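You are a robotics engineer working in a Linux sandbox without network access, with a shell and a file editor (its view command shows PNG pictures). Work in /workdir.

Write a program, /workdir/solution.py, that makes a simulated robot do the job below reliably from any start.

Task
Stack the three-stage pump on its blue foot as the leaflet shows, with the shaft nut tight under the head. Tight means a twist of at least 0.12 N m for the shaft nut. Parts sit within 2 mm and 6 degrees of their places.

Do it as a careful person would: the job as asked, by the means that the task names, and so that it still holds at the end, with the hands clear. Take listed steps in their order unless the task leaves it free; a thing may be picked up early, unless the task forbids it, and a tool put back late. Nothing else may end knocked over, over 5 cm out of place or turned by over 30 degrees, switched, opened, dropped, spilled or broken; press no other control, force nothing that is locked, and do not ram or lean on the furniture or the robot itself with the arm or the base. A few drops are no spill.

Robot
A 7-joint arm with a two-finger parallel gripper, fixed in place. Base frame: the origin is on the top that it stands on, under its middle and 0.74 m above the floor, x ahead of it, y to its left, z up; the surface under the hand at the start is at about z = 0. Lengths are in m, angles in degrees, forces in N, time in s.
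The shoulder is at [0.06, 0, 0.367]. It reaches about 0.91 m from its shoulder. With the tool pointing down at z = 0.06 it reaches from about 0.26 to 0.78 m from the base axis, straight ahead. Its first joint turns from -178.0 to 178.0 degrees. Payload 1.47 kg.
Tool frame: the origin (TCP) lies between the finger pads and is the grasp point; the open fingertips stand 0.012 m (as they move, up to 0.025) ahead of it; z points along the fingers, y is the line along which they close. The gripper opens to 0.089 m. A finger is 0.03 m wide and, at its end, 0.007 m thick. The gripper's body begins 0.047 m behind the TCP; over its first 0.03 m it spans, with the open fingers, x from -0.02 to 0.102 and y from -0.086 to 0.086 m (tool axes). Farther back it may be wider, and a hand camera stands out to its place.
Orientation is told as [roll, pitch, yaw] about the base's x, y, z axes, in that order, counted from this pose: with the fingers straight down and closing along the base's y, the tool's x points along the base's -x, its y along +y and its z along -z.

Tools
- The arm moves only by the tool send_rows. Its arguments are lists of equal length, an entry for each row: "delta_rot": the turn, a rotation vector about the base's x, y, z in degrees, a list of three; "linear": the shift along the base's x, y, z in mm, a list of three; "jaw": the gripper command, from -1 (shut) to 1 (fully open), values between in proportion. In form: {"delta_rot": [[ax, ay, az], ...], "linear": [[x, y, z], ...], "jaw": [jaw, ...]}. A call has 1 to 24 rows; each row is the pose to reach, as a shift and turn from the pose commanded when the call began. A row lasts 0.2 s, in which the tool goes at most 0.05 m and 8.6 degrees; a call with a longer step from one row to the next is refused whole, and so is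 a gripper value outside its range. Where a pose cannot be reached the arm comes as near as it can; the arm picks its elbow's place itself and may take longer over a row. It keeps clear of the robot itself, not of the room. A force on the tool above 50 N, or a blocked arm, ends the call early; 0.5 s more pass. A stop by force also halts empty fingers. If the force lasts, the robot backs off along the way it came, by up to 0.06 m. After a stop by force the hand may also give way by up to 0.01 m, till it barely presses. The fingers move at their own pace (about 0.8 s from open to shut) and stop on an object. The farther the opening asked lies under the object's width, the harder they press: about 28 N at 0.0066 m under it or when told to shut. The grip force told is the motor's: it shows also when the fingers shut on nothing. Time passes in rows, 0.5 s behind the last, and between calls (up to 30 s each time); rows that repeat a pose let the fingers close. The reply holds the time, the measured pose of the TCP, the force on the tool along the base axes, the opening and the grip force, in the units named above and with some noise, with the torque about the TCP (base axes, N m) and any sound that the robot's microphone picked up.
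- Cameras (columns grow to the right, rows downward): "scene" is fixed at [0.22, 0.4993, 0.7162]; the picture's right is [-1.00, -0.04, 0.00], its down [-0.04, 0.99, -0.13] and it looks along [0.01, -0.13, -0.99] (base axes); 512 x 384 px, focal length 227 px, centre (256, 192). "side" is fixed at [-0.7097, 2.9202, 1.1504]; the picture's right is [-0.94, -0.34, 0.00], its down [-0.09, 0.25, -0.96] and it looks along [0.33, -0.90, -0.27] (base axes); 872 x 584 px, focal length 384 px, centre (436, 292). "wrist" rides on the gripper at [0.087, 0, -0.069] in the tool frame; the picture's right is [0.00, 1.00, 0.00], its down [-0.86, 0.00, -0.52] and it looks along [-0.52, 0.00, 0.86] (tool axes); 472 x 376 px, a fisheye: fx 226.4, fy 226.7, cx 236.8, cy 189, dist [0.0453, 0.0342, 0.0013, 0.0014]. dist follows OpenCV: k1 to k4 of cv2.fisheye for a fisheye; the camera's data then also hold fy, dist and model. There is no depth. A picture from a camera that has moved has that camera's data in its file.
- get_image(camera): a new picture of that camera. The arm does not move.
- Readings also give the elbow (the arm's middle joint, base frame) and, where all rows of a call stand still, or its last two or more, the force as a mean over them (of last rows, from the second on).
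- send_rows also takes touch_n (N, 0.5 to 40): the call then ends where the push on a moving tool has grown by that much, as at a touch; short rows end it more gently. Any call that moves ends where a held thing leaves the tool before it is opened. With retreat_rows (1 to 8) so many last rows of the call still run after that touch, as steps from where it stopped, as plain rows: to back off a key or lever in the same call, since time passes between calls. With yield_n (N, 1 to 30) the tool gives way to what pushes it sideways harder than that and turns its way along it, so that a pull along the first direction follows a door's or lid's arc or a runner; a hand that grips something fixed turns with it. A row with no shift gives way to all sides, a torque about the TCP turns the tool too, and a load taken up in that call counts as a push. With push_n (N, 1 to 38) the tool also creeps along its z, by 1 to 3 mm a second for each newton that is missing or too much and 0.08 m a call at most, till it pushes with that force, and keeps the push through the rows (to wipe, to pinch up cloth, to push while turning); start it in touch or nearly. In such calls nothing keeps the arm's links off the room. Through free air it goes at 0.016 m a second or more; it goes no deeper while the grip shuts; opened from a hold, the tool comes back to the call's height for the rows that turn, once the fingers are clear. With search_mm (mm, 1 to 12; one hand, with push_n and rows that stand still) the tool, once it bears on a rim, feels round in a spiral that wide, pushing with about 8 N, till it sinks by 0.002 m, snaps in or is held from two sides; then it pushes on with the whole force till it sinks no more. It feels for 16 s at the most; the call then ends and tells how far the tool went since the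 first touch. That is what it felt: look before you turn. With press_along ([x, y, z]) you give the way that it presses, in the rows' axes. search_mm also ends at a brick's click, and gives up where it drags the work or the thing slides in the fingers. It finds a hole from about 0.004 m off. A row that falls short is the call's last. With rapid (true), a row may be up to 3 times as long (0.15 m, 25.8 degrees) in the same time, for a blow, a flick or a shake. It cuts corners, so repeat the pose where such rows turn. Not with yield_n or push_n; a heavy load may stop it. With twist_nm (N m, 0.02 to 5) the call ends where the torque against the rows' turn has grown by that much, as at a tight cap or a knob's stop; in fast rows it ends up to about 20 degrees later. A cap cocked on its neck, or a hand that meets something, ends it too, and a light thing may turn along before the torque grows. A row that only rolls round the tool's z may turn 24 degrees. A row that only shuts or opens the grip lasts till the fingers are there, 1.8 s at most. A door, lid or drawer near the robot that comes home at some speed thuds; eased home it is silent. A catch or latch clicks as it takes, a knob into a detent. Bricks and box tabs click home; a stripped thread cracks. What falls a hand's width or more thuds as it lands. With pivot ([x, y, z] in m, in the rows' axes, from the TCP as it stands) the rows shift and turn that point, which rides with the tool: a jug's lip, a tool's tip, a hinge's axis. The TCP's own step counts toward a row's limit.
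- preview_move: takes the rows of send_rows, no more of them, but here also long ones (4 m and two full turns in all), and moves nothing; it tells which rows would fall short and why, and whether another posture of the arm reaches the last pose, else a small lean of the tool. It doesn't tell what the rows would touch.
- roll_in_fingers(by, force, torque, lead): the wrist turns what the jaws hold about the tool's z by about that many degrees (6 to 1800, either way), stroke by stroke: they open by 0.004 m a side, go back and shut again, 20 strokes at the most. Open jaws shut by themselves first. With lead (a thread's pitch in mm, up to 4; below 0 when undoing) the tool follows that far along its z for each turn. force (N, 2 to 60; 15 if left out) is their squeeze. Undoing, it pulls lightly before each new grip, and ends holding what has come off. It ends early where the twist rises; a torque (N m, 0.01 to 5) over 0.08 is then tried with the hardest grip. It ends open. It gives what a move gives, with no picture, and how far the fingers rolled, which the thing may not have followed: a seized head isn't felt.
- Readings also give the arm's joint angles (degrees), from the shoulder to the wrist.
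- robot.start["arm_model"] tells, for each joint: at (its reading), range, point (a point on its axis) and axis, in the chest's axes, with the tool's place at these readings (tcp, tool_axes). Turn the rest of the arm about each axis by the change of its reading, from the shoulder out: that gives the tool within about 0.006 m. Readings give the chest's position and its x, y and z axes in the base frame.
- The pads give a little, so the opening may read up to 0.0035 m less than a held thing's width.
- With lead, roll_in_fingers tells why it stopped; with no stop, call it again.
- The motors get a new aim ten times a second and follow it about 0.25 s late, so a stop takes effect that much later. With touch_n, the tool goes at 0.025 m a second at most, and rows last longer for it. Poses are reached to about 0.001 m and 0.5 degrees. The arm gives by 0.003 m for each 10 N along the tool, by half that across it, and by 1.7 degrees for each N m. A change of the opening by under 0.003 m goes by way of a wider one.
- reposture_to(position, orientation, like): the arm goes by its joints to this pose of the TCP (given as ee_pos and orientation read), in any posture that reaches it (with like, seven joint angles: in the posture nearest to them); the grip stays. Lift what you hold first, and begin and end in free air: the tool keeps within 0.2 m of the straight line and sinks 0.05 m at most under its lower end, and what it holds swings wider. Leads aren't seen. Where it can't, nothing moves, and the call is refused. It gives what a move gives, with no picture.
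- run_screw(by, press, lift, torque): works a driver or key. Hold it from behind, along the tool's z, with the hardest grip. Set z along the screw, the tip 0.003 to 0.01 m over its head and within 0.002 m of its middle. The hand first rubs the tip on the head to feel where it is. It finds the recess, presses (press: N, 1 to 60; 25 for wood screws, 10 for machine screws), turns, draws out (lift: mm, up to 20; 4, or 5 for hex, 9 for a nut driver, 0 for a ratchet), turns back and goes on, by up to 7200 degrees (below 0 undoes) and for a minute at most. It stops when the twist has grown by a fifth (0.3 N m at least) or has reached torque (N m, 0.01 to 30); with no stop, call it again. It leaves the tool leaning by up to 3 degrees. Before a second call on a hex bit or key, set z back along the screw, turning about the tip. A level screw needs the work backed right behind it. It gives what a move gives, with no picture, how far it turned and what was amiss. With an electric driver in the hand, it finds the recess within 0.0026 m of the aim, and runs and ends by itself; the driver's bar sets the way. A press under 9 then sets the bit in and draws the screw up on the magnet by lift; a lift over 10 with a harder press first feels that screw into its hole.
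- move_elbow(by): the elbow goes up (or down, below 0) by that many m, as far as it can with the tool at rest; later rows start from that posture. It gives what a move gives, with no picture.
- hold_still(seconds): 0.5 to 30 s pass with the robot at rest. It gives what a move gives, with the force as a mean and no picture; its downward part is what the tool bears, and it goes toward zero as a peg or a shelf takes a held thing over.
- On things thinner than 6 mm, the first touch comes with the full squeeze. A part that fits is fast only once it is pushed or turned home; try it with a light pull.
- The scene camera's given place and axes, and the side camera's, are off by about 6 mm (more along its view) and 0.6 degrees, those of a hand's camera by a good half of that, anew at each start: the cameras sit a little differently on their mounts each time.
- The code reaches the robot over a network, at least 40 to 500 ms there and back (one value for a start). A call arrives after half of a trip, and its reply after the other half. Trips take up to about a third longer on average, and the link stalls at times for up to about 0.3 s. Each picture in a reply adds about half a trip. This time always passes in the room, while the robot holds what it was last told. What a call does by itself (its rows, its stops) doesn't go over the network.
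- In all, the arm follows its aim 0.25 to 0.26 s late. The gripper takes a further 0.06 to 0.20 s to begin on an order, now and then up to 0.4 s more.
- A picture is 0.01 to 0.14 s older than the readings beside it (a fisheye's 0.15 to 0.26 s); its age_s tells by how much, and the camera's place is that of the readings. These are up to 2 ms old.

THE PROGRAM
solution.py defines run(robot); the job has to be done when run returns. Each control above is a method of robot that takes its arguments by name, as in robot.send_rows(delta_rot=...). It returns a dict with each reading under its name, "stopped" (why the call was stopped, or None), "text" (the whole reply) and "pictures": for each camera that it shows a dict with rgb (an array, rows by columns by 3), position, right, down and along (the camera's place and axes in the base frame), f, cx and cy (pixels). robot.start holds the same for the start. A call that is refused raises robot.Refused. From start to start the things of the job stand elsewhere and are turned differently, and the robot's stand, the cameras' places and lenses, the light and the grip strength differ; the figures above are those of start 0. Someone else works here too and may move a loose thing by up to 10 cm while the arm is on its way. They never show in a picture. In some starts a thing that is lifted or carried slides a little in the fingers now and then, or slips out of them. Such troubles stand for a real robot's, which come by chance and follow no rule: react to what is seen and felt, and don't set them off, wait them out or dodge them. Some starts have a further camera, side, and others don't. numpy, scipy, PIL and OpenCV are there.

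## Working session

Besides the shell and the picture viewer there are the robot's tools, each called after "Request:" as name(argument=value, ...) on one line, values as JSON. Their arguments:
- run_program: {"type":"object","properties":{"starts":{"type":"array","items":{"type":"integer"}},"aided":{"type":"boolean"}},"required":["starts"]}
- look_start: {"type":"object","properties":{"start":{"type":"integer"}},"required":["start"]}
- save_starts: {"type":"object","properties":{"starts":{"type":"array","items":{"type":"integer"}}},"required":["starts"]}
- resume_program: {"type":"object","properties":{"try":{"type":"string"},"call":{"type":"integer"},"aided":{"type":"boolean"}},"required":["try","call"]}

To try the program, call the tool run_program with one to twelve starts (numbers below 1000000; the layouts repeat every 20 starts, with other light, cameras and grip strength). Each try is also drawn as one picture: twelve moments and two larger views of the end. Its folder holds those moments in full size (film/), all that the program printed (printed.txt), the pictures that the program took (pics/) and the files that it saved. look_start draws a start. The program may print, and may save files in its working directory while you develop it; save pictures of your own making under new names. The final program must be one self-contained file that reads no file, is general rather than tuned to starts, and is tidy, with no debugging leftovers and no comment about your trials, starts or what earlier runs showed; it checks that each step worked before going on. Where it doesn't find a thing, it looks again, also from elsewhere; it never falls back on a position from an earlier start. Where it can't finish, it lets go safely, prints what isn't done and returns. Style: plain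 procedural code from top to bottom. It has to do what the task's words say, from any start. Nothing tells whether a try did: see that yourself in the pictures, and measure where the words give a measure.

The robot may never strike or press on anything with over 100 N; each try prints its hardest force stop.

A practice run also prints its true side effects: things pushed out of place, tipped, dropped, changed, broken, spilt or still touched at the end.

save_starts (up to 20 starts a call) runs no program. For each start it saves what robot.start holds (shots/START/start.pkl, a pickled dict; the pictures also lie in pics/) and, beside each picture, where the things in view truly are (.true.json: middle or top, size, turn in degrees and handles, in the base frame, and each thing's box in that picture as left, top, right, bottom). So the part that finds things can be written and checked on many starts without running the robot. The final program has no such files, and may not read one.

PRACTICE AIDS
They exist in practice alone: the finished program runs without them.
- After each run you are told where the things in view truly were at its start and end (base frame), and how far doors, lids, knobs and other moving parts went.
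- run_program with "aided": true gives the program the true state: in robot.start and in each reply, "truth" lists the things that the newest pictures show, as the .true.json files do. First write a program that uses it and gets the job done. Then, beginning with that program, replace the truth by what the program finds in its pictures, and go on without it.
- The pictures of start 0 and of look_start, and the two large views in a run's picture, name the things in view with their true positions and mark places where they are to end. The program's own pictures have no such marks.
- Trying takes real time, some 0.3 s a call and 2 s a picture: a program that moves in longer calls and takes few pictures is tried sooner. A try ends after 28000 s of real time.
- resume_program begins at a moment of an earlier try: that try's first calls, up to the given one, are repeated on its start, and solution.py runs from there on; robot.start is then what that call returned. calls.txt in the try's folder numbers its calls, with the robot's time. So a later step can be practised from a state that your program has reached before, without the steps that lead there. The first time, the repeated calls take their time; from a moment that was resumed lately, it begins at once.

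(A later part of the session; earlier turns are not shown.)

```bash
cd /workdir && cp tmp/final_v2.py solution.py && for d in runs/054_start*; do echo "== $d $(head -1 $d/printed.txt | cut -c1-50)"; grep -E "DROP|stray_in_view|left the tool" $d/log.txt | sed -e 's/ \[[0-9.]*s\]//' -e 's/.*stray_in_view/S/' -e 's/.*left the tool.*/SLIP/' -e 's/None, //' -e 's/DROP //' | tr '\n' ' ' | cut -c1-520; echo; done
```

```text
== runs/054_start540 Stopped: the spacer could not be put on. Not put o
#69 spacer at 26 top 33 [(91, 11, 90)] S ([-56.0, -22.0, 10.0], 0.5) S ([-18.0, 88.0, 0.0], 0.49) S ([-20.0, 96.0, 0.0], 0.48) S ([-20.0, 96.0, 0.0], 0.49) 

== runs/054_start541 calls 589 previews 70
#271 spacer at 100 top 98 [(191, 11, 90)] S (0.34) S (0.35) #437 nut at 105 top 130 [(110, 8, 0)] S ([60.0, -96.0, 0.0], 0.78) 

== runs/054_start542 Stopped: the spacer could not be put on. Not put o
#70 spacer at 91 top 33 [] S (0.43) S ([108.0, 80.0, 0.0], 0.51) 

== runs/054_start544 Stopped: the spacer could not be put on. Not put o
#69 spacer at 106 top 33 [(119, 8, 180)] S ([110.0, 50.0, 0.0], 0.91) #197 spacer at 78 top 66 [(176, 11, 90)] S ([110.0, -18.0, 0.0], 0.57) 

== runs/054_start547 Stopped: the spacer could not be put on. Not put o
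#68 spacer at 27 top 33 [(318, 10, 90)] S (0.29) S (0.26) S (0.16) S (0.07) #226 spacer at 0 top 66 [(30, 56, 90)] S ([-12.0, -30.0, 46.2], 0.69) 

== runs/054_start550 Stopped: the nut could not be put on. Not put on: 
#96 spacer at 0 top 33 [(29, 31, 0)] S ([0.0, 30.0, 23.0], 0.97) #264 spacer at 106 top 66 [(124, 11, 90)] S (0.34) S ([36.0, 110.0, 0.0], 0.67) #425 spacer at 55 top 98 [(84, 11, 90)] S ([-64.0, 48.0, 0.0], 0.79) S ([-60.0, 52.0, 0.0], 0.81) #638 nut at 79 top 130 [(107, 9, 90)] S ([-64.0, 14.0, 10.0], 0.69) S ([-66.0, 12.0, 10.0], 0.67) S ([-64.0, 14.0, 10.0], 0.69) 

== runs/054_start551 Stopped: the spacer could not be put on. Not put o
#70 spacer at 0 top 33 [(288, 10, 90)] S ([108.0, -82.0, 0.0], 0.57) SLIP 

== runs/054_start554 Stopped: the spacer could not be put on. Not put o
#227 spacer at 26 top 66 [(28, 56, 90)] S ([14.0, -28.0, 46.2], 0.72) 

== runs/054_start557 Stopped: the nut could not be put on. Not put on: 
#70 spacer at 81 top 33 [(132, 17, 91)] S ([-82.0, 110.0, 0.0], 0.68) #295 spacer at 44 top 66 [] S (0.4) S ([-18.0, 28.0, 46.2], 0.48) SLIP #652 nut at 40 top 130 [(239, 9, 90)] S ([66.0, 12.0, 10.0], 0.62) S ([66.0, 12.0, 10.0], 0.56) 

== runs/054_start559 Stopped: the nut could not be put on. Not put on: 
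#76 spacer at 79 top 33 [(132, 8, 180)] S ([-68.0, 110.0, 0.0], 0.97) #212 spacer at 105 top 66 [(104, 8, 180)] S ([-26.0, 98.0, 0.0], 0.76) #374 spacer at 74 top 98 [] S (0.37) S ([0.0, 34.0, 78.2], 0.47) #530 nut at 52 top 130 [(211, 9, 90)] S ([54.0, 38.0, 10.0], 0.58) S ([-54.0, 52.0, 10.0], 0.66) S ([56.0, 38.0, 10.0], 0.6) S ([-54.0, 52.0, 10.0], 0.67) S ([54.0, 38.0, 10.0], 0.58) S ([-54.0, 36.0, 10.0], 0.68) S ([54.0, 38.0, 10.0], 0.58) S ([-56.0, 34.0, 10.0], 0.68) S ([-36.0, 60.0, 10.0], 0.61) S ([56.0, 3
```

```bash
cd /workdir && ls && ls src && wc -l src/* && cmp solution.py tmp/final_v2.py; cat build.sh; cat brief.sh; ls runs | tail -15
```

```text
__pycache__
anom.py
ba.py
brief.sh
build.sh
crop.py
dev.py
dev_drop.py
dev_extra.py
dev_extra_base.py
devlib.py
ed.py
lay.py
lib.py
mont.py
pics
prof.py
runs
sec.sh
shots
slips.py
solution.py
src
start0
sv.py
t_cal.py
t_cal2.py
t_find.py
t_held.py
t_lost.py
t_ly.py
t_plan.py
t_ring.py
t_sv.py
t_sv2.py
t_x.py
tmp
a_head.py
b_pose.py
c_hand.py
d_view.py
e_find.py
f_room.py
g_look.py
h_pick.py
i_put.py
z_run.py
   27 src/a_head.py
  180 src/b_pose.py
   33 src/c_hand.py
  113 src/d_view.py
  347 src/e_find.py
  143 src/f_room.py
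  148 src/g_look.py
  214 src/h_pick.py
  338 src/i_put.py
   47 src/z_run.py
 1590 total
#!/bin/sh
# build.sh final | dev
cd /workdir
if [ "$1" = final ]; then cat src/*.py | grep -v 'job\.dbg' > solution.py; python3 -m py_compile solution.py; wc -l solution.py
else echo "exec(open('/workdir/dev.py').read())" > solution.py; fi
#!/bin/sh
# brief.sh RUN [lines] [width]
grep -vE "settle|lower|pv |STACK|reckoned|elbow|low_route|check_held|wriggle|reposture|plan_placing" runs/$1/log.txt | sed 's/ \[[0-9.]*s\]//' | cut -c1-${3:-170} | head -${2:-14}
049_start523
050_start536
051_start523
052_start526
053_start531
054_start540
054_start541
054_start542
054_start544
054_start547
054_start550
054_start551
054_start554
054_start557
054_start559
```

```bash
cd /workdir && cp tmp/final_v2.py solution.py && cat src/a_head.py src/b_pose.py src/c_hand.py src/d_view.py
```

```text
"""Stacks the three-stage pump on its foot: (spacer, chamber, impeller) x 3, shaft nut, head.

Parts are gripped with the hand leaning, so that the shaft passes beside the hand and the hand
camera looks down the part's bore. Lengths are in m and angles in degrees throughout.
"""
from itertools import product
from types import SimpleNamespace

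import cv2
import numpy as np
from scipy.ndimage import maximum_filter
from scipy.optimize import least_squares, minimize
from scipy.spatial.transform import Rotation

UP = np.array([0.0, 0.0, 1.0])
FINGERS_DOWN = np.diag([-1.0, 1.0, -1.0])
SHOULDER = np.array([0.06, 0.0, 0.0])
FULL_OPENING = 0.0889
FOLDED = 0.2  # with the wrist nearer to the shoulder than this, the forearm comes close to the robot's body
# Arcs to look from: (radius, lean, azimuths).
SWEEPS = [(0.45, 22, np.arange(-68, 105, 28)), (0.58, 36, np.arange(-75, 110, 20)), (0.38, 4, np.arange(-80, 115, 24))]


class GiveUp(Exception):
    """The job cannot go on."""


# ---------------------------------------------------------------- poses
# A pose is (position, axes). Paths are laid out in polar form about the shoulder:
# [azimuth, radius, height, turn, lean, roll], turn being the heading counted from straight outward.

def wrap(angle, period=360.0):
    return (angle + period / 2) % period - period / 2


def heading(angle):
    angle = np.radians(angle)
    return np.stack([np.cos(angle), np.sin(angle), 0 * angle], -1)


def bearing(vector):
    return np.degrees(np.arctan2(vector[1], vector[0]))


def azimuth(point):
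    return bearing(point - SHOULDER)


def slope(axes):
    """The angle between the z axis and straight up."""
    return np.degrees(np.arccos(np.clip(axes[2, 2], -1, 1)))


def radius(point):
    return apart(point, SHOULDER)


def apart(a, b):
    return np.hypot(a[0] - b[0], a[1] - b[1])


def at_height(point, z):
    return np.array([point[0], point[1], z])


def rotation(vector):
    return Rotation.from_rotvec(vector, degrees=True).as_matrix()


def rotation_vector(matrix):
    return Rotation.from_matrix(matrix).as_rotvec(degrees=True)


def tool_axes(orientation):
    return Rotation.from_euler("xyz", orientation, degrees=True).as_matrix() @ FINGERS_DOWN


def orientation_of(axes):
    return Rotation.from_matrix(axes @ FINGERS_DOWN).as_euler("xyz", degrees=True)


def leaning(direction, lean):
    """Tool axes with the fingers pointing down and towards direction, the camera on top."""
    return tool_axes([0.0, lean, direction + 180.0])


def to_polar(position, axes):
    roll, lean, yaw = orientation_of(axes)
    az = azimuth(position)
    return np.array([az, radius(position), position[2], wrap(yaw - 180.0 - az), lean, roll])


def from_polar(polar):
    az, r, z, turn, lean, roll = np.moveaxis(np.asarray(polar, float), -1, 0)
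    position = SHOULDER + heading(az) * r[..., None] + UP * z[..., None]
    return position, tool_axes(np.stack([roll, lean, az + turn + 180.0], -1))


def wrist_reach(position, axes):
    """How far the wrist joint, which stands 0.076 m aside of the tool's axis, is from the shoulder."""
    away = at_height(SHOULDER, 0.367) - position
    along = (away * axes[..., 2]).sum(-1)
    return np.hypot(along + 0.247, np.sqrt(np.maximum((away ** 2).sum(-1) - along ** 2, 0)) - 0.076)


def cramp(polar):
    """By how much the arm is folded too far in the worst of these polar poses."""
    return max(FOLDED - np.min(wrist_reach(*from_polar(polar))), 0.0)


def through(corners, step=0.035):
    """The polar poses along straight polar legs, one for each row of motion."""
    path = []
    for a, b in zip(corners[:-1], corners[1:]):
        d = b - a
        length = np.linalg.norm([np.radians(d[0]) * max(a[1], b[1]), d[1], d[2]])
        turn = np.linalg.norm([d[0] + d[3], d[4], d[5]])
        count = int(np.ceil(max(length / step, turn / 7.5)))
        path += [a + d * (i + 1) / count for i in range(count)]
    return np.array(path or [corners[-1]])


# ---------------------------------------------------------------- commands to the arm

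def pose(job):
    return np.array(job.reading["ee_pos"]), tool_axes(job.reading["orientation"])


def polar_pose(job):
    polar = to_polar(*pose(job))
    wrist = job.reading["joint angles"][6]
    polar[3] = wrap(polar[3] + wrist) - wrist  # counted on past half a circle where the wrist is wound that far
    return polar


def fell_short(reading):
    return any(key.startswith("out of reach") for key in reading)


def rows(job, shifts, turns):
    return dict(linear=(np.asarray(shifts) * 1000).tolist(), delta_rot=np.asarray(turns, float).tolist(),
                jaw=[job.jaw] * len(shifts))


def send(job, shifts, turns, **options):
    """Runs the rows; tells whether they ran to their end."""
    job.reading = job.robot.send_rows(**rows(job, shifts, turns), **options)
    return not job.reading["stopped"] and not fell_short(job.reading)


def shift(job, by, turn=(0.0, 0.0, 0.0), step=0.02, rest=0, **options):
    """A short straight move, counted from the pose last commanded."""
    count = int(np.clip(np.ceil(max(np.linalg.norm(by) / step, np.linalg.norm(turn) / 6)), 1, 24 - rest))
    share = np.minimum(np.arange(1, count + rest + 1) / count, 1.0)[:, None]
    return send(job, share * by, share * turn, **options)


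def follow(job, path):
    """Moves along a path; tells whether the hand got to its end.

    The elbow of a folded or twisted arm swings out and down as the hand goes, so it is raised every few rows.
    """
    while len(path):
        wary = abs(job.reading["joint angles"][2]) > 45 or cramp(path[:24]) > 0
        piece, path = np.split(path, [4 if wary else 24])
        position, axes = pose(job)
        positions, all_axes = from_polar(piece)
        if not send(job, positions - position, rotation_vector(all_axes @ axes.T)):
            return False
        if abs(job.reading["joint angles"][2]) > 45 and job.reading["elbow"][2] < 0.56:
            job.reading = job.robot.move_elbow(by=0.15)
    return True


def settle(job, position, axes, rounds=3):
    """Closes in on a nearby pose, averaging out the arm's scatter."""
    for n in range(rounds):
        now, now_axes = pose(job)
        off, turn = position - now, rotation_vector(axes @ now_axes.T)
        if np.linalg.norm(off) < 0.0005 and np.linalg.norm(turn) < 0.5:
            break
        gain = 1.0 if np.linalg.norm(off) > 0.003 else 1.0 / (n + 1) ** 0.7
        if not shift(job, off * gain, turn * gain):
            return False
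    return True


def jaw_for(width):
    return float(np.clip(2 * width / FULL_OPENING - 1, -1, 1))


def set_opening(job, width):
    job.jaw = jaw_for(width)
    shift(job, np.zeros(3), rest=2)


def previewed(job, path):
    """Asks the robot whether it can follow a path from where it is."""
    position, axes = pose(job)
    positions, all_axes = from_polar(path[np.unique(np.linspace(len(path) - 1, 0, 24).round().astype(int))])
    try:
        reply = job.robot.preview_move(**rows(job, positions - position, rotation_vector(all_axes @ axes.T)))
    except job.robot.Refused:
        return False
    return not str(reply.get("would fall short")).startswith("row")


# ---------------------------------------------------------------- the shape of the hand

def tip_ahead(opening):
    """How far the fingertips stand ahead of the TCP."""
    return np.sqrt(0.055 ** 2 - (opening / 2 - 0.009) ** 2) - 0.03004


def finger_balls(opening):
    """The fingers and their links as balls [x, y, z, radius] in tool axes."""
    tip, pad = tip_ahead(opening), opening / 2
    balls = [(x, pad + 0.0035, tip - back, 0.004) for x in (-0.011, 0, 0.011) for back in (0.004, 0.011)]
    balls += [(x, pad + 0.007, tip - back, 0.0075) for x in (-0.008, 0.008) for back in (0.02, 0.03, 0.04)]
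    balls += [(0, pad + 0.018, tip - 0.052, 0.017), (0, pad * 0.8 + 0.036, -0.052, 0.015),
              (0, pad * 0.4 + 0.038, -0.07, 0.015)]
    balls = np.array(balls)
    return np.vstack([balls, balls * [1, -1, 1, 1]])


def hand_balls(opening):
    body = [(0, y, -0.067, 0.022) for y in (-0.03, -0.01, 0.01, 0.03)]
    body += [(0, y, z, r) for y in (-0.022, 0.022) for z, r in ((-0.095, 0.031), (-0.125, 0.036))]
    wrist = [(0, 0, z, 0.046) for z in (-0.155, -0.19, -0.225, -0.26)]
    plug = [(-0.042, 0, z, 0.024) for z in (-0.096, -0.115)]
    camera = [(0.093, 0, -0.08, 0.023), (0.072, 0, -0.098, 0.014), (0.052, 0, -0.113, 0.014)]
    return np.vstack([finger_balls(opening), body, wrist, plug, camera])


def placed(balls, position, axes):
    """Balls given in tool axes, in the base frame; the pose may be a stack of poses."""
    centres = np.asarray(position)[..., None, :] + balls[:, :3] @ np.swapaxes(axes, -1, -2)
    return np.concatenate([centres, np.broadcast_to(balls[:, 3:], centres.shape[:-1] + (1,))], -1).reshape(-1, 4)


# ---------------------------------------------------------------- pictures

def take_view(job):
    """Takes a picture once the hand has stood still for longer than a picture's age."""
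    job.reading = job.robot.hold_still(seconds=0.5)
    return make_view(job, job.robot.get_image(camera="wrist")["pictures"]["wrist"])


def make_view(job, picture):
    """A hand camera picture with its place, its colours and the pixels that the hand leaves free."""
    rgb = picture["rgb"].astype(np.float32)
    log = np.log(rgb + 4)
    tone = cv2.GaussianBlur(np.sqrt(rgb + 10), (0, 0), 0.6)
    view = SimpleNamespace(
        lens=picture, told=(np.array(picture["position"]), np.array([picture[k] for k in ("right", "down", "along")])),
        tool=pose(job), opening=job.reading["opening"], materials=None,
        slopes=[cv2.Sobel(tone, -1, 1, 0) / 8, cv2.Sobel(tone, -1, 0, 1) / 8],
        colour=np.dstack([log[..., 1] - (log[..., 0] + log[..., 2]) / 2, (log[..., 0] - log[..., 2]) / 2, log[..., 1]]))
    mount_camera(view, job.mount)
    view.free = free_pixels(view, 0.001 if job.mount.any() else 0.006)
    return view


def mount_camera(view, mount):
    """Corrects the camera's told place by its offset on the mount: a shift and a turn in its own axes."""
    position, axes = view.told
    view.position = position + mount[:3] @ axes
    view.axes = rotation(mount[3:]).T @ axes


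def project(view, points):
    q = (points - view.position) @ view.axes.T
    off = np.hypot(q[..., 0], q[..., 1]) + 1e-12
    angle = np.arctan2(off, q[..., 2])
    scale = angle * np.polyval([*view.lens["dist"][::-1], 1.0], angle ** 2) / off
    return np.stack([view.lens["cx"] + view.lens["f"] * q[..., 0] * scale,
                     view.lens["cy"] + view.lens["fy"] * q[..., 1] * scale], -1)


def pixels_at(image, uv):
    flat = uv.astype(np.float32).reshape(-1, uv.shape[-2], 2)
    values = cv2.remap(image, flat[..., 0], flat[..., 1], cv2.INTER_LINEAR)
    return values.reshape(uv.shape[:-1] + image.shape[2:])


def sample(view, image, points):
    """The image's values where the points show, zero outside the picture."""
    return pixels_at(image, project(view, points))


def without_balls(view, mask, balls):
    """The mask with the pixels cleared that these balls hide."""
    mask = mask.copy()
    for ball in balls:
        sight = ball[:3] - view.position
        if sight @ view.axes[2] > 0.2 * np.linalg.norm(sight):
            pixels = 1.1 * view.lens["f"] * ball[3] / np.linalg.norm(sight)
            cv2.circle(mask, project(view, ball[:3]).round().astype(int).tolist(), round(pixels), 0, -1)
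    return mask


def free_pixels(view, margin):
    height, width = view.colour.shape[:2]
    free = np.zeros((height, width), np.float32)
    cv2.circle(free, (width // 2, height // 2), int(0.55 * width), 1, -1)
    free[int(0.82 * height):] = free[:2] = free[:, :2] = free[:, -2:] = 0
    return without_balls(view, free, placed(finger_balls(view.opening), *view.tool) + [0, 0, 0, margin])


def flat_grid(centre, half, pitch):
    steps = np.arange(-round(half / pitch), round(half / pitch) + 1) * pitch
    x, y = np.meshgrid(steps, steps, indexing="ij")
    return np.asarray(centre) + np.stack([x, y, 0 * x], -1)


def bench_colour(views):
    """The commonest colour among the greener pixels within reach."""
    grid = flat_grid(SHOULDER, 0.8, 0.01)
    seen = np.vstack([sample(v, v.colour, grid)[sample(v, v.free, grid) > 0.99] for v in views])
    colour = np.median(seen[seen[:, 0] > np.percentile(seen[:, 0], 75)], 0)
    for _ in range(4):
        colour = np.median(seen[np.linalg.norm(seen[:, :2] - colour[:2], axis=1) < 0.05], 0)
    return colour


def ramp(value, zero, one):
    return np.clip((value - zero) / (one - zero), 0, 1).astype(np.float32)


def materials(job, view):
    """For each pixel, how much it looks like each material, judged against the bench's colour."""
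    if view.materials:
        return view.materials
    green, warm, light = np.moveaxis(view.colour - job.bench, -1, 0)
    greenish = ramp(green, -0.06, -0.035) * ramp(abs(warm), 0.09, 0.05)
    around = cv2.GaussianBlur(np.dstack([light * greenish, greenish]).astype(np.float32), (0, 0), 25)
    light = light - around[..., 0] / (around[..., 1] + 0.02)
    black = ramp(light, -0.3, -0.65)
    bench = greenish * (1 - black) * ramp(light, 0.45, 0.3)
    blue = ramp(warm, -0.1, -0.2)
    brass = np.maximum(ramp(warm, 0.1, 0.2), ramp(light, 0.35, 0.5) * ramp(green, -0.05, -0.03))
    grey = (1 - bench) * (1 - blue) * (1 - brass) * ramp(light, -1.1, -0.7)
    view.materials = dict(bench=bench, black=black * (1 - blue), blue=blue, brass=brass, grey=grey,
                          steel=grey * ramp(light, -0.4, -0.1))
    return view.materials


def band_kernel(inner, outer, pitch):
    distance = np.linalg.norm(flat_grid(np.zeros(3), outer + pitch, pitch), axis=-1)
    band = ramp(distance, inner - pitch / 2, inner + pitch / 2) * ramp(distance, outer + pitch / 2, outer - pitch / 2)
    return band / band.sum()
```

```bash
cd /workdir && cat src/e_find.py src/f_room.py
```

```text
# ---------------------------------------------------------------- finding things on the bench

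# Seen from above: the height of the thing's middle, then (material, inner radius, outer radius, share expected).
LOOKS = {
    "foot": (0.025, [("blue", 0.012, 0.04, 0.9), ("grey", 0.056, 0.064, 0.7), ("bench", 0.095, 0.11, 0.6)]),
    "head": (0.014, [("blue", 0.018, 0.041, 0.9), ("bench", 0.052, 0.062, 0.7)]),
    "chamber": (0.019, [("grey", 0.024, 0.043, 0.8), ("bench", 0.058, 0.068, 0.7)]),
    "impeller": (0.007, [("brass", 0.012, 0.033, 0.9), ("bench", 0.04, 0.05, 0.7)]),
    "spacer": (0.008, [("black", 0.004, 0.011, 0.62), ("bench", 0.018, 0.025, 0.7)]),
    "nut": (0.01, [("steel", 0.003, 0.009, 0.5), ("bench", 0.016, 0.023, 0.75)]),
}
RADIUS = dict(foot=0.066, head=0.0455, chamber=0.0455, impeller=0.036, spacer=0.0105, nut=0.01)
HEIGHT = dict(head=0.038, chamber=0.038, impeller=0.016, spacer=0.016, nut=0.015)
LYING_MIDDLE = dict(spacer=0.0104, nut=0.0085)
SPIGOTED = ("chamber", "head")
CHAMBER_WALL = 0.0428
SHAFT_TOP = 0.132
CARRY_OVER = SHAFT_TOP + 0.014
THREAD_PITCH = 1.5
TIGHT = 0.12
MEASURED = 0.001  # how far off a place may be that was measured from close by
NUT_SPREAD = 0.00014  # how far the tight nut forces the fingers apart for each degree that they turn


def loose_part(kind, place, support=9.0, doubt=0.004):
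    """A part with the middle of its footprint, how much evidence there is for it and how far off it may be."""
    return SimpleNamespace(kind=kind, place=place, flats=None, lying=None, support=support, doubt=doubt)


def open_pixels(job, view, stack=True):
    """The pixels hidden neither by the hand nor by the shaft nor, with stack, by the rest of the pump."""
    balls = [[*job.foot[:2], z, 0.009] for z in np.arange(0.03, SHAFT_TOP, 0.005)]
    balls += [[*job.foot[:2], z, 0.045] for z in np.arange(0.02, job.stack_top, 0.01) if stack]
    return without_balls(view, view.free, np.array(balls))


def things_in_view(job, view, kinds):
    """What one picture shows standing on the bench."""
    height = view.position[2]
    pitch = height / 190
    grid = flat_grid(at_height(view.position, 0.012), 1.3 * height, pitch)
    uv = project(view, grid)
    free = pixels_at(open_pixels(job, view), uv)
    found = []
    for kind in kinds:
        z, bands = LOOKS[kind]
        score = fit = 1.0
        for material, inner, outer, expected in bands:
            kernel = band_kernel(inner, outer, pitch)
            share = cv2.filter2D(pixels_at(materials(job, view)[material], uv) * free, -1, kernel)
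            share /= np.maximum(cv2.filter2D(free, -1, kernel), 0.6)
            score, fit = score * np.minimum(share / expected, 1.0), fit * share
        peaks = (fit == maximum_filter(fit, int(2 * RADIUS[kind] / pitch))) & (score > 0.88)
        for index in map(tuple, np.argwhere(peaks)):
            sight = grid[index] - view.position
            place = at_height(view.position + sight * (z - height) / sight[2], 0.0)
            if radius(place) < 0.95:
                found.append(loose_part(kind, place, support=score[index] ** 8 * share[index] ** 4,
                                        doubt=0.015 * np.linalg.norm(sight) / fit[index]))
    return found


def stray_in_view(job, view, kind):
    """A small part that has fallen into the pump's open top, onto its plate or against it; or None."""
    grid = flat_grid(job.foot, 0.11, 0.002)
    out = np.linalg.norm(grid - job.foot, axis=-1)
    grid[..., 2] = np.select([out < 0.046, polytope_gap(plate_space(job), grid) < 0], [pump_floor(job), 0.01])
    uv, material = project(view, grid + UP * 0.009), LOOKS[kind][1][0][0]
    free = np.where(out < 0.046, *(pixels_at(open_pixels(job, view, stack), uv) for stack in (False, True)))
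    shown = pixels_at(materials(job, view)[material], uv) * free
    middle, around = (cv2.filter2D(shown, -1, band_kernel(*band, 0.002)) for band in ((0.003, 0.009), (0.015, 0.02)))
    likeness = (middle - around) * (out > 0.016) * (abs(out - 0.046) > 0.012)
    job.dbg = likeness.max()
    return loose_part(kind, grid.reshape(-1, 3)[likeness.argmax()]) if likeness.max() > 0.45 else None


def shows_bare_bench(job, view, thing):
    """Whether the picture shows clearly that the thing is not at its place."""
    z, ((material, inner, outer, expected), *_) = LOOKS[thing.kind]
    sight = thing.place - view.position
    if np.linalg.norm(sight) > min(0.7, 1.6 * view.position[2]):
        return False
    slack = min(thing.doubt, 0.012) if RADIUS[thing.kind] < 0.02 else 0.0
    centres = flat_grid(at_height(thing.place, z), slack, 0.003).reshape(-1, 1, 3)
    band = centres + heading(np.arange(0, 360, 15)) * np.resize([0.75 * inner + 0.25 * outer, 0.75 * outer], (24, 1))
    if sample(view, open_pixels(job, view), band).mean() < 0.9:
        return False
    shown = materials(job, view)
    return (sample(view, shown[material], band).mean(-1).max() < 0.4 * expected
            and sample(view, shown["bench"], band).mean() > 0.4)


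def note_things(job, views, keep=None):
    """Brings the list of loose parts up to date with new pictures; keep is one that has just been measured."""
    sightings = [thing for view in views for thing in things_in_view(job, view, HEIGHT)]
    ranked = [(thing.doubt, thing) for thing in sightings] + [(1.5 * thing.doubt, thing) for thing in job.things]
    kept = [] if keep is None else [keep]
    for _, thing in sorted(ranked, key=lambda entry: (RADIUS[entry[1].kind] < 0.02, entry[0])):
        hidden = (apart(thing.place, job.foot) < 0.07 + RADIUS[thing.kind] * 0.8
                  or polytope_gap(job.leaflet, thing.place + UP * 0.005) < 0)
        if (thing is keep or hidden and thing.doubt > MEASURED
                or any(kind == thing.kind and apart(thing.place, place) < 0.02 for kind, place in job.mirages)
                or any(shows_bare_bench(job, view, thing) for view in views)):
            continue
        same = [other for other in kept
                if apart(thing.place, other.place) < 0.9 * (RADIUS[thing.kind] + RADIUS[other.kind])]
        if not same:
            kept.append(thing)
        elif same[0].kind == thing.kind:
            same[0].support += thing.support
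    kept.sort(key=lambda thing: -thing.support)
    job.things = [thing for n, thing in enumerate(kept) if thing is keep or thing.support > 3
                  or sum(other.kind == thing.kind for other in kept[:n]) < job.left[thing.kind]]


def forget(job, thing):
    job.things = [other for other in job.things if other is not thing]


def find_leaflet(job, views):
    """Fits the leaning sheet behind the foot; returns the faces of the space that it and its stand take."""
    pictures = [cv2.blur(materials(job, view)["bench"], (3, 3)) * view.free for view in views]

    def best_of(directions, backs, sides, slack):
        sheet = [(x, s) for x in np.linspace(slack - 0.21, 0.21 - slack, 7) for s in (slack, 0.08, 0.16, 0.24)]
        beside = [(x, s) for x in (-0.21 - slack, 0.21 + slack) for s in (0.0, 0.02, 0.05, 0.08)]
        points = np.array([(x, s * 0.5, s * 0.866) for x, s in sheet + beside]
                          + [(x, -slack, 0.0) for x in np.linspace(-0.2, 0.2, 9)])
        direction, back, side = (a.ravel() for a in np.meshgrid(directions, backs, sides))
        world = (job.foot + heading(direction - 90)[:, None] * (side[:, None] + points[:, 0])[..., None]
                 + heading(direction)[:, None] * (back[:, None] + points[:, 1])[..., None] + UP * points[:, 2:])
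        bench = np.max([sample(view, picture, world) for view, picture in zip(views, pictures)], 0)
        score = bench[:, len(sheet):].mean(1) - bench[:, :len(sheet)].mean(1)
        k = score.argmax()
        return direction[k], back[k], side[k], score[k]

    fine = np.linspace(-1, 1, 11)
    direction, back, side, score = best_of(np.arange(0, 360, 6), np.arange(0.08, 0.36, 0.02),
                                           np.arange(-0.21, 0.22, 0.03), 0.022)
    direction, back, side, _ = best_of(direction + 7 * fine, back + 0.025 * fine, side + 0.04 * fine, 0.01)
    if score < 0.9:
        return None
    behind, along = heading(direction), heading(direction - 90)
    edge = job.foot + behind * back + along * side
    return faces([(0.5 * UP - 0.866 * behind, edge), (UP, UP * 0.27), (behind, edge + behind * 0.6),
                  (along, edge + along * 0.215), (-along, edge - along * 0.215)])


# ---------------------------------------------------------------- measuring the foot and the camera's mount

def screw_places(foot, turn):
    return at_height(foot, 0.011) + heading(turn + 45 + 90 * np.arange(4)) * 0.056 * np.sqrt(2)


def screw_likeness(view, centre, half, pitch):
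    """A grid at the height of the screw heads, and how much each point looks like a dark head."""
    pad = int(0.008 / pitch) + 1
    grid = flat_grid(at_height(centre, 0.011), half + pad * pitch, pitch)
    light, free = sample(view, view.colour[..., 2].copy(), grid), sample(view, view.free, grid)
    rim = band_kernel(0.005, 0.0072, pitch)
    around = cv2.filter2D(light, -1, rim)
    uneven = np.sqrt(np.maximum(cv2.filter2D(light ** 2, -1, rim) - around ** 2, 0))
    likeness = around - cv2.filter2D(light, -1, band_kernel(0.0025, 0.0046, pitch)) - 0.7 * uneven
    likeness *= cv2.filter2D(free, -1, rim) > 0.99
    return grid[pad:-pad, pad:-pad], likeness[pad:-pad, pad:-pad]


def place_plate(view, near):
    """The rough middle and turn of the foot's plate from one picture above it."""
    grid, likeness = screw_likeness(view, near, 0.11, 0.001)
    likeness = maximum_filter(likeness.clip(0, 0.3), 3)
    best = []
    for turn in range(90):
        corners = np.round((screw_places(np.zeros(3), turn)[:, :2]) / 0.001).astype(int) + 110
        total = sum(likeness[i - 25:i + 26, j - 25:j + 26] for i, j in corners)
        i, j = np.unravel_index(total.argmax(), total.shape)
        best.append((total.max(), turn, at_height(grid[85 + i, 85 + j], 0.0)))
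    _, turn, centre = max(best, key=lambda entry: entry[0])
    return centre, float(turn)


def marks_seen(job, view, within):
    """The pixels of the screw heads (numbered 0 to 3) and the shaft's tip (4), as far as they show."""
    seen = {}
    for number, place in enumerate(screw_places(job.foot, job.foot_turn)):
        grid, likeness = screw_likeness(view, place, within, 0.0002)
        index = np.unravel_index(likeness.argmax(), likeness.shape)
        if likeness[index] > 0.06 and 0 < min(index) and max(index) < len(grid) - 1:
            seen[number] = project(view, grid[index])
    place, match = best_place(view, ring_edges([(0.004, SHAFT_TOP)]), job.foot, within)
    if match > 0.5:
        seen[4] = project(view, place + UP * SHAFT_TOP)
    return seen


def fit_foot(job, views):
    """Solves for the foot's place and the camera's mount together; tells whether the pictures agree."""
    for within in (0.008, 0.004, 0.003):
        sightings = [(view, marks_seen(job, view, within)) for view in views]

        def misses(x):
            places = np.vstack([screw_places(x[:2] / 1000, x[2]), at_height(x[:2] / 1000, SHAFT_TOP)])
            out = [x[3:] / [30, 30, 30, 3, 3, 3]]
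            for view, seen in sightings:
                mount_camera(view, x[3:] * [0.001, 0.001, 0.001, 1, 1, 1])
                out += [project(view, places[number]) - pixel for number, pixel in seen.items()]
            return np.concatenate(out)

        guess = np.r_[job.foot[:2] * 1000, job.foot_turn, job.mount[:3] * 1000, job.mount[3:]]
        x = least_squares(misses, guess, loss="soft_l1", f_scale=0.3).x
        job.foot, job.foot_turn, job.mount = at_height(x[:2] / 1000, 0.0), x[2], np.r_[x[3:6] / 1000, x[6:]]
        left = np.abs(misses(x)[6:])
    job.dbg = (len(left), np.median(left), np.sqrt(np.mean(left ** 2)))
    return (left < 0.5).sum() >= 28 and np.median(left) < 0.3


def port_direction(job, views):
    """The side of the plate to which the foot's port points."""
    sides = job.foot_turn + 90 * np.arange(4)
    points = at_height(job.foot, 0.026) + heading(sides)[:, None] * np.linspace(0.055, 0.062, 5)[:, None]
    return sides[sum(sample(view, materials(job, view)["blue"] * view.free, points).sum(1) for view in views).argmax()]


# ---------------------------------------------------------------- measuring a part by its edges

# The round edges that show from above, as (radius, height over the part's underside).
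RINGS = {
    "spacer": [(0.0104, 0.016), (0.0073, 0.0)],
    "chamber": [(0.0453, 0.038), (0.0428, 0.038), (0.0188, 0.009), (0.0146, 0.009)],
    "impeller": [(0.0358, 0.0072), (0.0106, 0.016)],
    "nut": [(0.0052, 0.015)],
    "head": [(0.0453, 0.011), (0.0194, 0.038), (0.0138, 0.038)],
}
# The hexagons, as (width across the flats, height).
HEXAGON = {"impeller": (0.0142, 0.016), "nut": (0.017, 0.0135)}


def ring_edges(rings):
    """Points on the rings and their directions along them."""
    angles = np.arange(0, 360, 7.5)
    return (np.vstack([heading(angles) * r + UP * z for r, z in rings]),
            np.vstack([heading(angles + 90)] * len(rings)))


def hexagon_edges(across, z, flats):
    angles = np.repeat(flats + 60 * np.arange(6), 5)
    along = heading(angles + 90)
    return heading(angles) * across / 2 + along * np.resize(np.linspace(-0.2, 0.2, 5), (30, 1)) * across + UP * z, along


def lying_edges(kind, direction, sight):
    """The outline of a spacer or nut that lies on its side with its bore along direction, seen along sight."""
    bore, size, half = heading(direction), RADIUS[kind] - 0.0002, HEIGHT[kind] / 2
    side = np.cross(bore, sight) / np.linalg.norm(np.cross(bore, sight))
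    arc, run = np.radians(np.linspace(-50, 50, 7))[:, None], np.linspace(-0.7, 0.7, 7)[:, None]
    points, along = [], []
    for way in (-1, 1):
        bulge = np.cross(bore, side) * np.sign(way * bore @ sight + half)
        points += [side * size * way + bore * half * run,
                   bore * half * way + (bulge * np.cos(arc) + side * np.sin(arc)) * size]
        along += [bore + 0 * run, side * np.cos(arc) - bulge * np.sin(arc)]
    return np.vstack(points) + UP * LYING_MIDDLE[kind], np.vstack(along)


def edge_match(view, edges, places, tilt=np.eye(3)):
    """How well the picture's edges follow the model's, for each of the places."""
    points = np.reshape(places, (-1, 1, 3)) + edges[0] @ tilt.T
    uv = project(view, points)
    along = project(view, points + edges[1] @ tilt.T * 1e-4) - uv
    along /= np.linalg.norm(along, axis=-1, keepdims=True)
    du, dv = (pixels_at(picture, uv) for picture in view.slopes)
    crossing = np.linalg.norm(du * along[..., 1:] - dv * along[..., :1], axis=-1)
    running = np.linalg.norm(du * along[..., :1] + dv * along[..., 1:], axis=-1)
    free = pixels_at(view.free, uv)
    return ((np.sqrt(crossing) - np.sqrt(running)) * free).sum(-1) / np.maximum(free.sum(-1), 0.3 * free.shape[-1])


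def best_place(view, edges, near, within, tilt=np.eye(3)):
    """The place near the given one, at the same height, where the model's edges fit best, and how well."""
    for half, pitch in ((within, 0.0006), (0.0008, 0.0001)):
        places = flat_grid(near, half, pitch).reshape(-1, 3)
        match = edge_match(view, edges, places, tilt)
        near = places[match.argmax()]
    return near, match.max()


def find_flats(view, across, z, place, tilt=np.eye(3)):
    """The direction of a hexagon's flats, and how well it fits."""
    angles = np.arange(0, 60, 1.0)
    match = np.array([edge_match(view, hexagon_edges(across, z, a), flat_grid(place, 0.0003, 0.0003), tilt).max()
                      for a in angles])
    mean = np.sum((match - match.mean()).clip(0) * np.exp(6j * np.radians(angles)))
    return np.degrees(np.angle(mean)) / 6, match.max()


def fit_pose(view, kind, place, axes, within, rises):
    """The place and axes near the given ones, trying each rise, where a part's edges fit best, and how well."""
    edges = ring_edges(RINGS[kind])

    def strain(places):
        off = abs(places - place)
        return 0.1 * (off[..., :2] ** 2).sum(-1) / within ** 2 + 8 * off[..., 2].clip(0, 0.005)

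    places = np.vstack([flat_grid(place + UP * rise, within, 0.0007).reshape(-1, 3) for rise in rises])
    match = np.concatenate([edge_match(view, edges, some, axes) for some in np.array_split(places, len(rises))])
    near = places[(match - strain(places)).argmax()]

    def moved(x):
        return near + x[:3] / 1000, rotation([x[3], x[4], 0.0]) @ axes

    def misfit(x):
        return -edge_match(view, edges, *moved(x))[0] + strain(moved(x)[0]) + 0.002 * (x[2:] ** 2).sum()

    fit = minimize(misfit, np.zeros(5), method="Nelder-Mead",
                   options=dict(initial_simplex=np.vstack([np.zeros(5), np.diag([0.4, 0.4, 1, 2, 2])]), xatol=0.03))
    return *moved(fit.x), edge_match(view, edges, *moved(fit.x))[0]


def spacer_on_shaft(job, view, seat):
    """The place and axes of a dark ring round the shaft, at the seat or above it; or None."""
    front, light = heading(bearing(view.position - job.foot) + np.arange(-100, 101, 10)), view.colour[..., 2].copy()
    for height in np.arange(seat, SHAFT_TOP, 0.008):
        place = at_height(job.foot, height)
        beside = sample(view, light, place + front * 0.016)
        wall = sample(view, light, place + front * 0.0104 + UP * 0.012)
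        job.dbg = (np.median(beside - wall), 0, place, 0)
        if np.median(beside - wall) > 0.35:
            return place, np.eye(3)
    return None


def seen_on_shaft(job, view, kind, seat):
    """The place and axes of a part of this kind that the shaft runs through, on top of what is seated; or None."""
    if kind == "spacer":
        return spacer_on_shaft(job, view, seat)
    lowest = SHAFT_TOP if kind == "nut" else seat + HEIGHT[kind] + 0.004
    shaft = np.array([[*job.foot[:2], z, 0.0068] for z in np.arange(lowest, SHAFT_TOP - 0.002, 0.002)])
    view = SimpleNamespace(**{**vars(view), "free": without_balls(view, view.free, shaft)})
    within, highest = (0.007, seat + 0.012) if kind in SPIGOTED else (0.001, SHAFT_TOP)
    place, axes, match = fit_pose(view, kind, at_height(job.foot, seat), np.eye(3), within,
                                  np.arange(0.0, highest - seat, 0.0015))
    z, ((material, inner, outer, _), *_) = LOOKS[kind]
    band = place + UP * z + heading(np.arange(0, 360, 10)) * (0.25 * inner + 0.75 * outer)
    free = sample(view, view.free, band)
    share = (sample(view, materials(job, view)[material], band) * free).sum() / max(free.sum(), 6)
    job.dbg = (match, share, place, slope(axes))
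    return (place, axes) if match > (0.45 if kind == "chamber" else 0.3) and share > 0.5 else None
# ---------------------------------------------------------------- keeping clear of things

def faces(planes):
    """A convex space from (outward normal, point) pairs."""
    return np.array([[*normal, -np.dot(normal, point)] for normal, point in planes])


def box(centre, turn, half_length, half_width, bottom, top):
    sides = [(heading(turn + 90 * k), half) for k, half in enumerate([half_length, half_width] * 2)]
    return faces([(normal, at_height(centre, 0.0) + normal * half) for normal, half in sides]
                 + [(UP, UP * top), (-UP, UP * bottom)])


def polytope_gap(space, points):
    return (points @ space[:, :3].T + space[:, 3]).max(-1)


def cylinder_gap(balls, centre, size, top, bore=-1.0):
    distance = np.hypot(balls[:, 0] - centre[0], balls[:, 1] - centre[1])
    out, over = np.maximum(distance - size, bore - distance), balls[:, 2] - top
    return (np.hypot(out.clip(0), over.clip(0)) + np.minimum(np.maximum(out, over), 0) - balls[:, 3]).min()


def shaft_gap(job, balls):
    return cylinder_gap(balls, job.foot, 0.007, SHAFT_TOP)


def plate_space(job):
    return box(job.foot, job.foot_turn, 0.066, 0.066, -1.0, 0.012)


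def pump_floor(job):
    """The height of what lies open inside the pump's top."""
    return max(job.stack_top - 0.0198, 0.023)


def pump_gap(job, balls):
    port = box(job.foot + heading(job.port) * 0.05, job.port, 0.017, 0.013, -1.0, 0.031)
    gaps = [(polytope_gap(space, balls[:, :3]) - balls[:, 3]).min() for space in (plate_space(job), port)]
    return min(*gaps, shaft_gap(job, balls), cylinder_gap(balls, job.foot, 0.055, 0.031, bore=CHAMBER_WALL),
               cylinder_gap(balls, job.foot, 0.048, pump_floor(job)),
               cylinder_gap(balls, job.foot, 0.048, job.stack_top, bore=CHAMBER_WALL))


def room_gap(job, balls, but=None):
    """The least gap between the balls and the leaflet, the robot's stand and the loose parts."""
    stand = box([0.001, 0.041], 0.0, 0.137, 0.172, 0.067, 0.101)
    gaps = [(polytope_gap(job.leaflet, balls[:, :3]) - balls[:, 3]).min() - 0.008,
            (polytope_gap(stand, balls[:, :3]) - balls[:, 3]).min(), cylinder_gap(balls, SHOULDER, 0.064, 0.3)]
    low = balls[balls[:, 2] - balls[:, 3] < 0.07]
    if len(low):
        gaps += [cylinder_gap(low, thing.place, RADIUS[thing.kind] + thing.doubt, HEIGHT[thing.kind])
                 for thing in job.things if thing is not but]
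    return min(gaps)


def held_balls(held):
    """The part in the hand, as balls in tool axes."""
    size, top = RADIUS[held.kind] - 0.003, HEIGHT[held.kind] - 0.003
    points = np.vstack([heading(np.arange(0, 360, 20)) * r + UP * z
                        for r, z in ((size, 0.003), (size, top), (0.6 * size, 0.003), (0.25 * size, 0.003))])
    return np.c_[held.offset + points @ held.axes.T, np.full(len(points), 0.004)]


def path_gap(job, path, opening, held=None, but=None, give=0.0):
    """The least gap that the hand and what it holds keep along a path; fingers and part count as thinner by give."""
    fine = np.vstack([path] + [path[:-1] + np.diff(path, axis=0) * share for share in (1 / 3, 2 / 3)])
    poses = from_polar(fine)
    hand = placed(hand_balls(opening), *poses)
    balls = hand if held is None else np.vstack([hand, placed(held_balls(held), *poses)])
    behind_fingers = hand[hand[:, 3] > 0.01]
    balls[:, 3] -= give * (balls[:, 3] < 0.01)
    return min(room_gap(job, balls, but), pump_gap(job, balls), (behind_fingers[:, 2] - behind_fingers[:, 3]).min())


def joint_frames(arm, angles):
    """Points on the joints' axes, those axes, and the tool's pose for joint angles in radians."""
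    turned, moved, points, axes = np.eye(3), np.zeros(3), [], []
    for point, axis, angle in zip(arm.points, arm.axes, angles - arm.angles):
        points.append(turned @ point + moved)
        axes.append(turned @ axis)
        step = cv2.Rodrigues(axes[-1] * angle)[0]
        turned, moved = step @ turned, step @ (moved - points[-1]) + points[-1]
    return np.array(points), np.array(axes), turned @ arm.tool[0] + moved, turned @ arm.tool[1]


def arm_passes(job, path):
    """Follows the path with a model of the arm: it has to reach, and its wrist and forearm have to keep clear."""
    arm, angles, balls = job.arm, np.radians(job.reading["joint angles"]), []
    for position, tool in zip(*from_polar(path)):
        for _ in range(8):
            points, axes, tcp, now = joint_frames(arm, angles)
            error = np.r_[position - tcp, 0.3 * cv2.Rodrigues(tool @ now.T)[0].ravel()]
            if np.linalg.norm(error) < 0.002:
                break
            room = np.minimum(angles - arm.limits[0], arm.limits[1] - angles)
            jacobian = np.vstack([np.cross(axes, tcp - points).T, 0.3 * axes.T])
            eased = jacobian * np.clip(room / 0.3, 0.15, 1.0)
            inverse = eased.T @ np.linalg.inv(jacobian @ eased.T + 2e-4 * np.eye(6))
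            drift = -0.02 * angles * [0, 0, 1, 0, 0.3, 0, 0.3]
            angles = np.clip(angles + inverse @ (error - jacobian @ drift) + drift, *arm.limits)
        if np.linalg.norm(error) > 0.008:
            return False
        balls += [[*(points[5] + axes[5] * side), 0.052] for side in (-0.04, 0.0, 0.04)]
        balls += [[*(points[5] - axes[4] * back + axes[5] * side), 0.052]
                  for back in (0.06, 0.12, 0.2) for side in (-0.03, 0.03)]
    balls = np.array(balls)
    low_wrist = placed(np.array([[-0.076, 0.0, -0.247, 0.055]]), *from_polar(path))
    return (shaft_gap(job, np.vstack([balls, low_wrist])) > 0.005
            and (polytope_gap(job.leaflet, balls[:, :3]) - balls[:, 3]).min() > 0.015)


def routes(start, goal, heights):
    """Lists of corners from start to goal: at each travel height, direct or by way of the easy middle reach."""
    for height in heights:
        for near, far in ((0.0, 1.0), (0.3, 0.68), (0.48, 0.58)):
            a, b = start.copy(), goal.copy()
            for corner in (a, b):
                corner[1:3] = np.clip(corner[1], near, far), max(corner[2], height)
            if near == 0.0 or a[1] != start[1] or b[1] != goal[1]:
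                yield [start, a, b, goal]


def find_route(job, goal, opening, held=None, then=(), heights=(0.12, 0.2, 0.27, 0.34)):
    """A clear path to the polar pose goal, from which the arm also reaches the poses in then; or None."""
    start = polar_pose(job)
    ends = min(path_gap(job, end[None], opening, held) for end in (start, goal))
    cramped, tried = cramp([start, goal]) + 0.003, 0
    if abs(goal[3] - start[3]) < 40 and np.linalg.norm(from_polar(goal)[0] - from_polar(start)[0]) < 0.06:
        heights = (0.0, *heights)
    for corners in sorted(routes(start, goal, heights), key=lambda corners: cramp(through(corners)) > cramped):
        path = through(corners)
        if path_gap(job, np.vstack([start, path]), opening, held) < min(0.012, ends - 0.002):
            continue
        whole = through([*corners, *then])
        if arm_passes(job, whole) and previewed(job, whole):
            return path
        tried += 1
        if tried == 5:
            break
    return None
```

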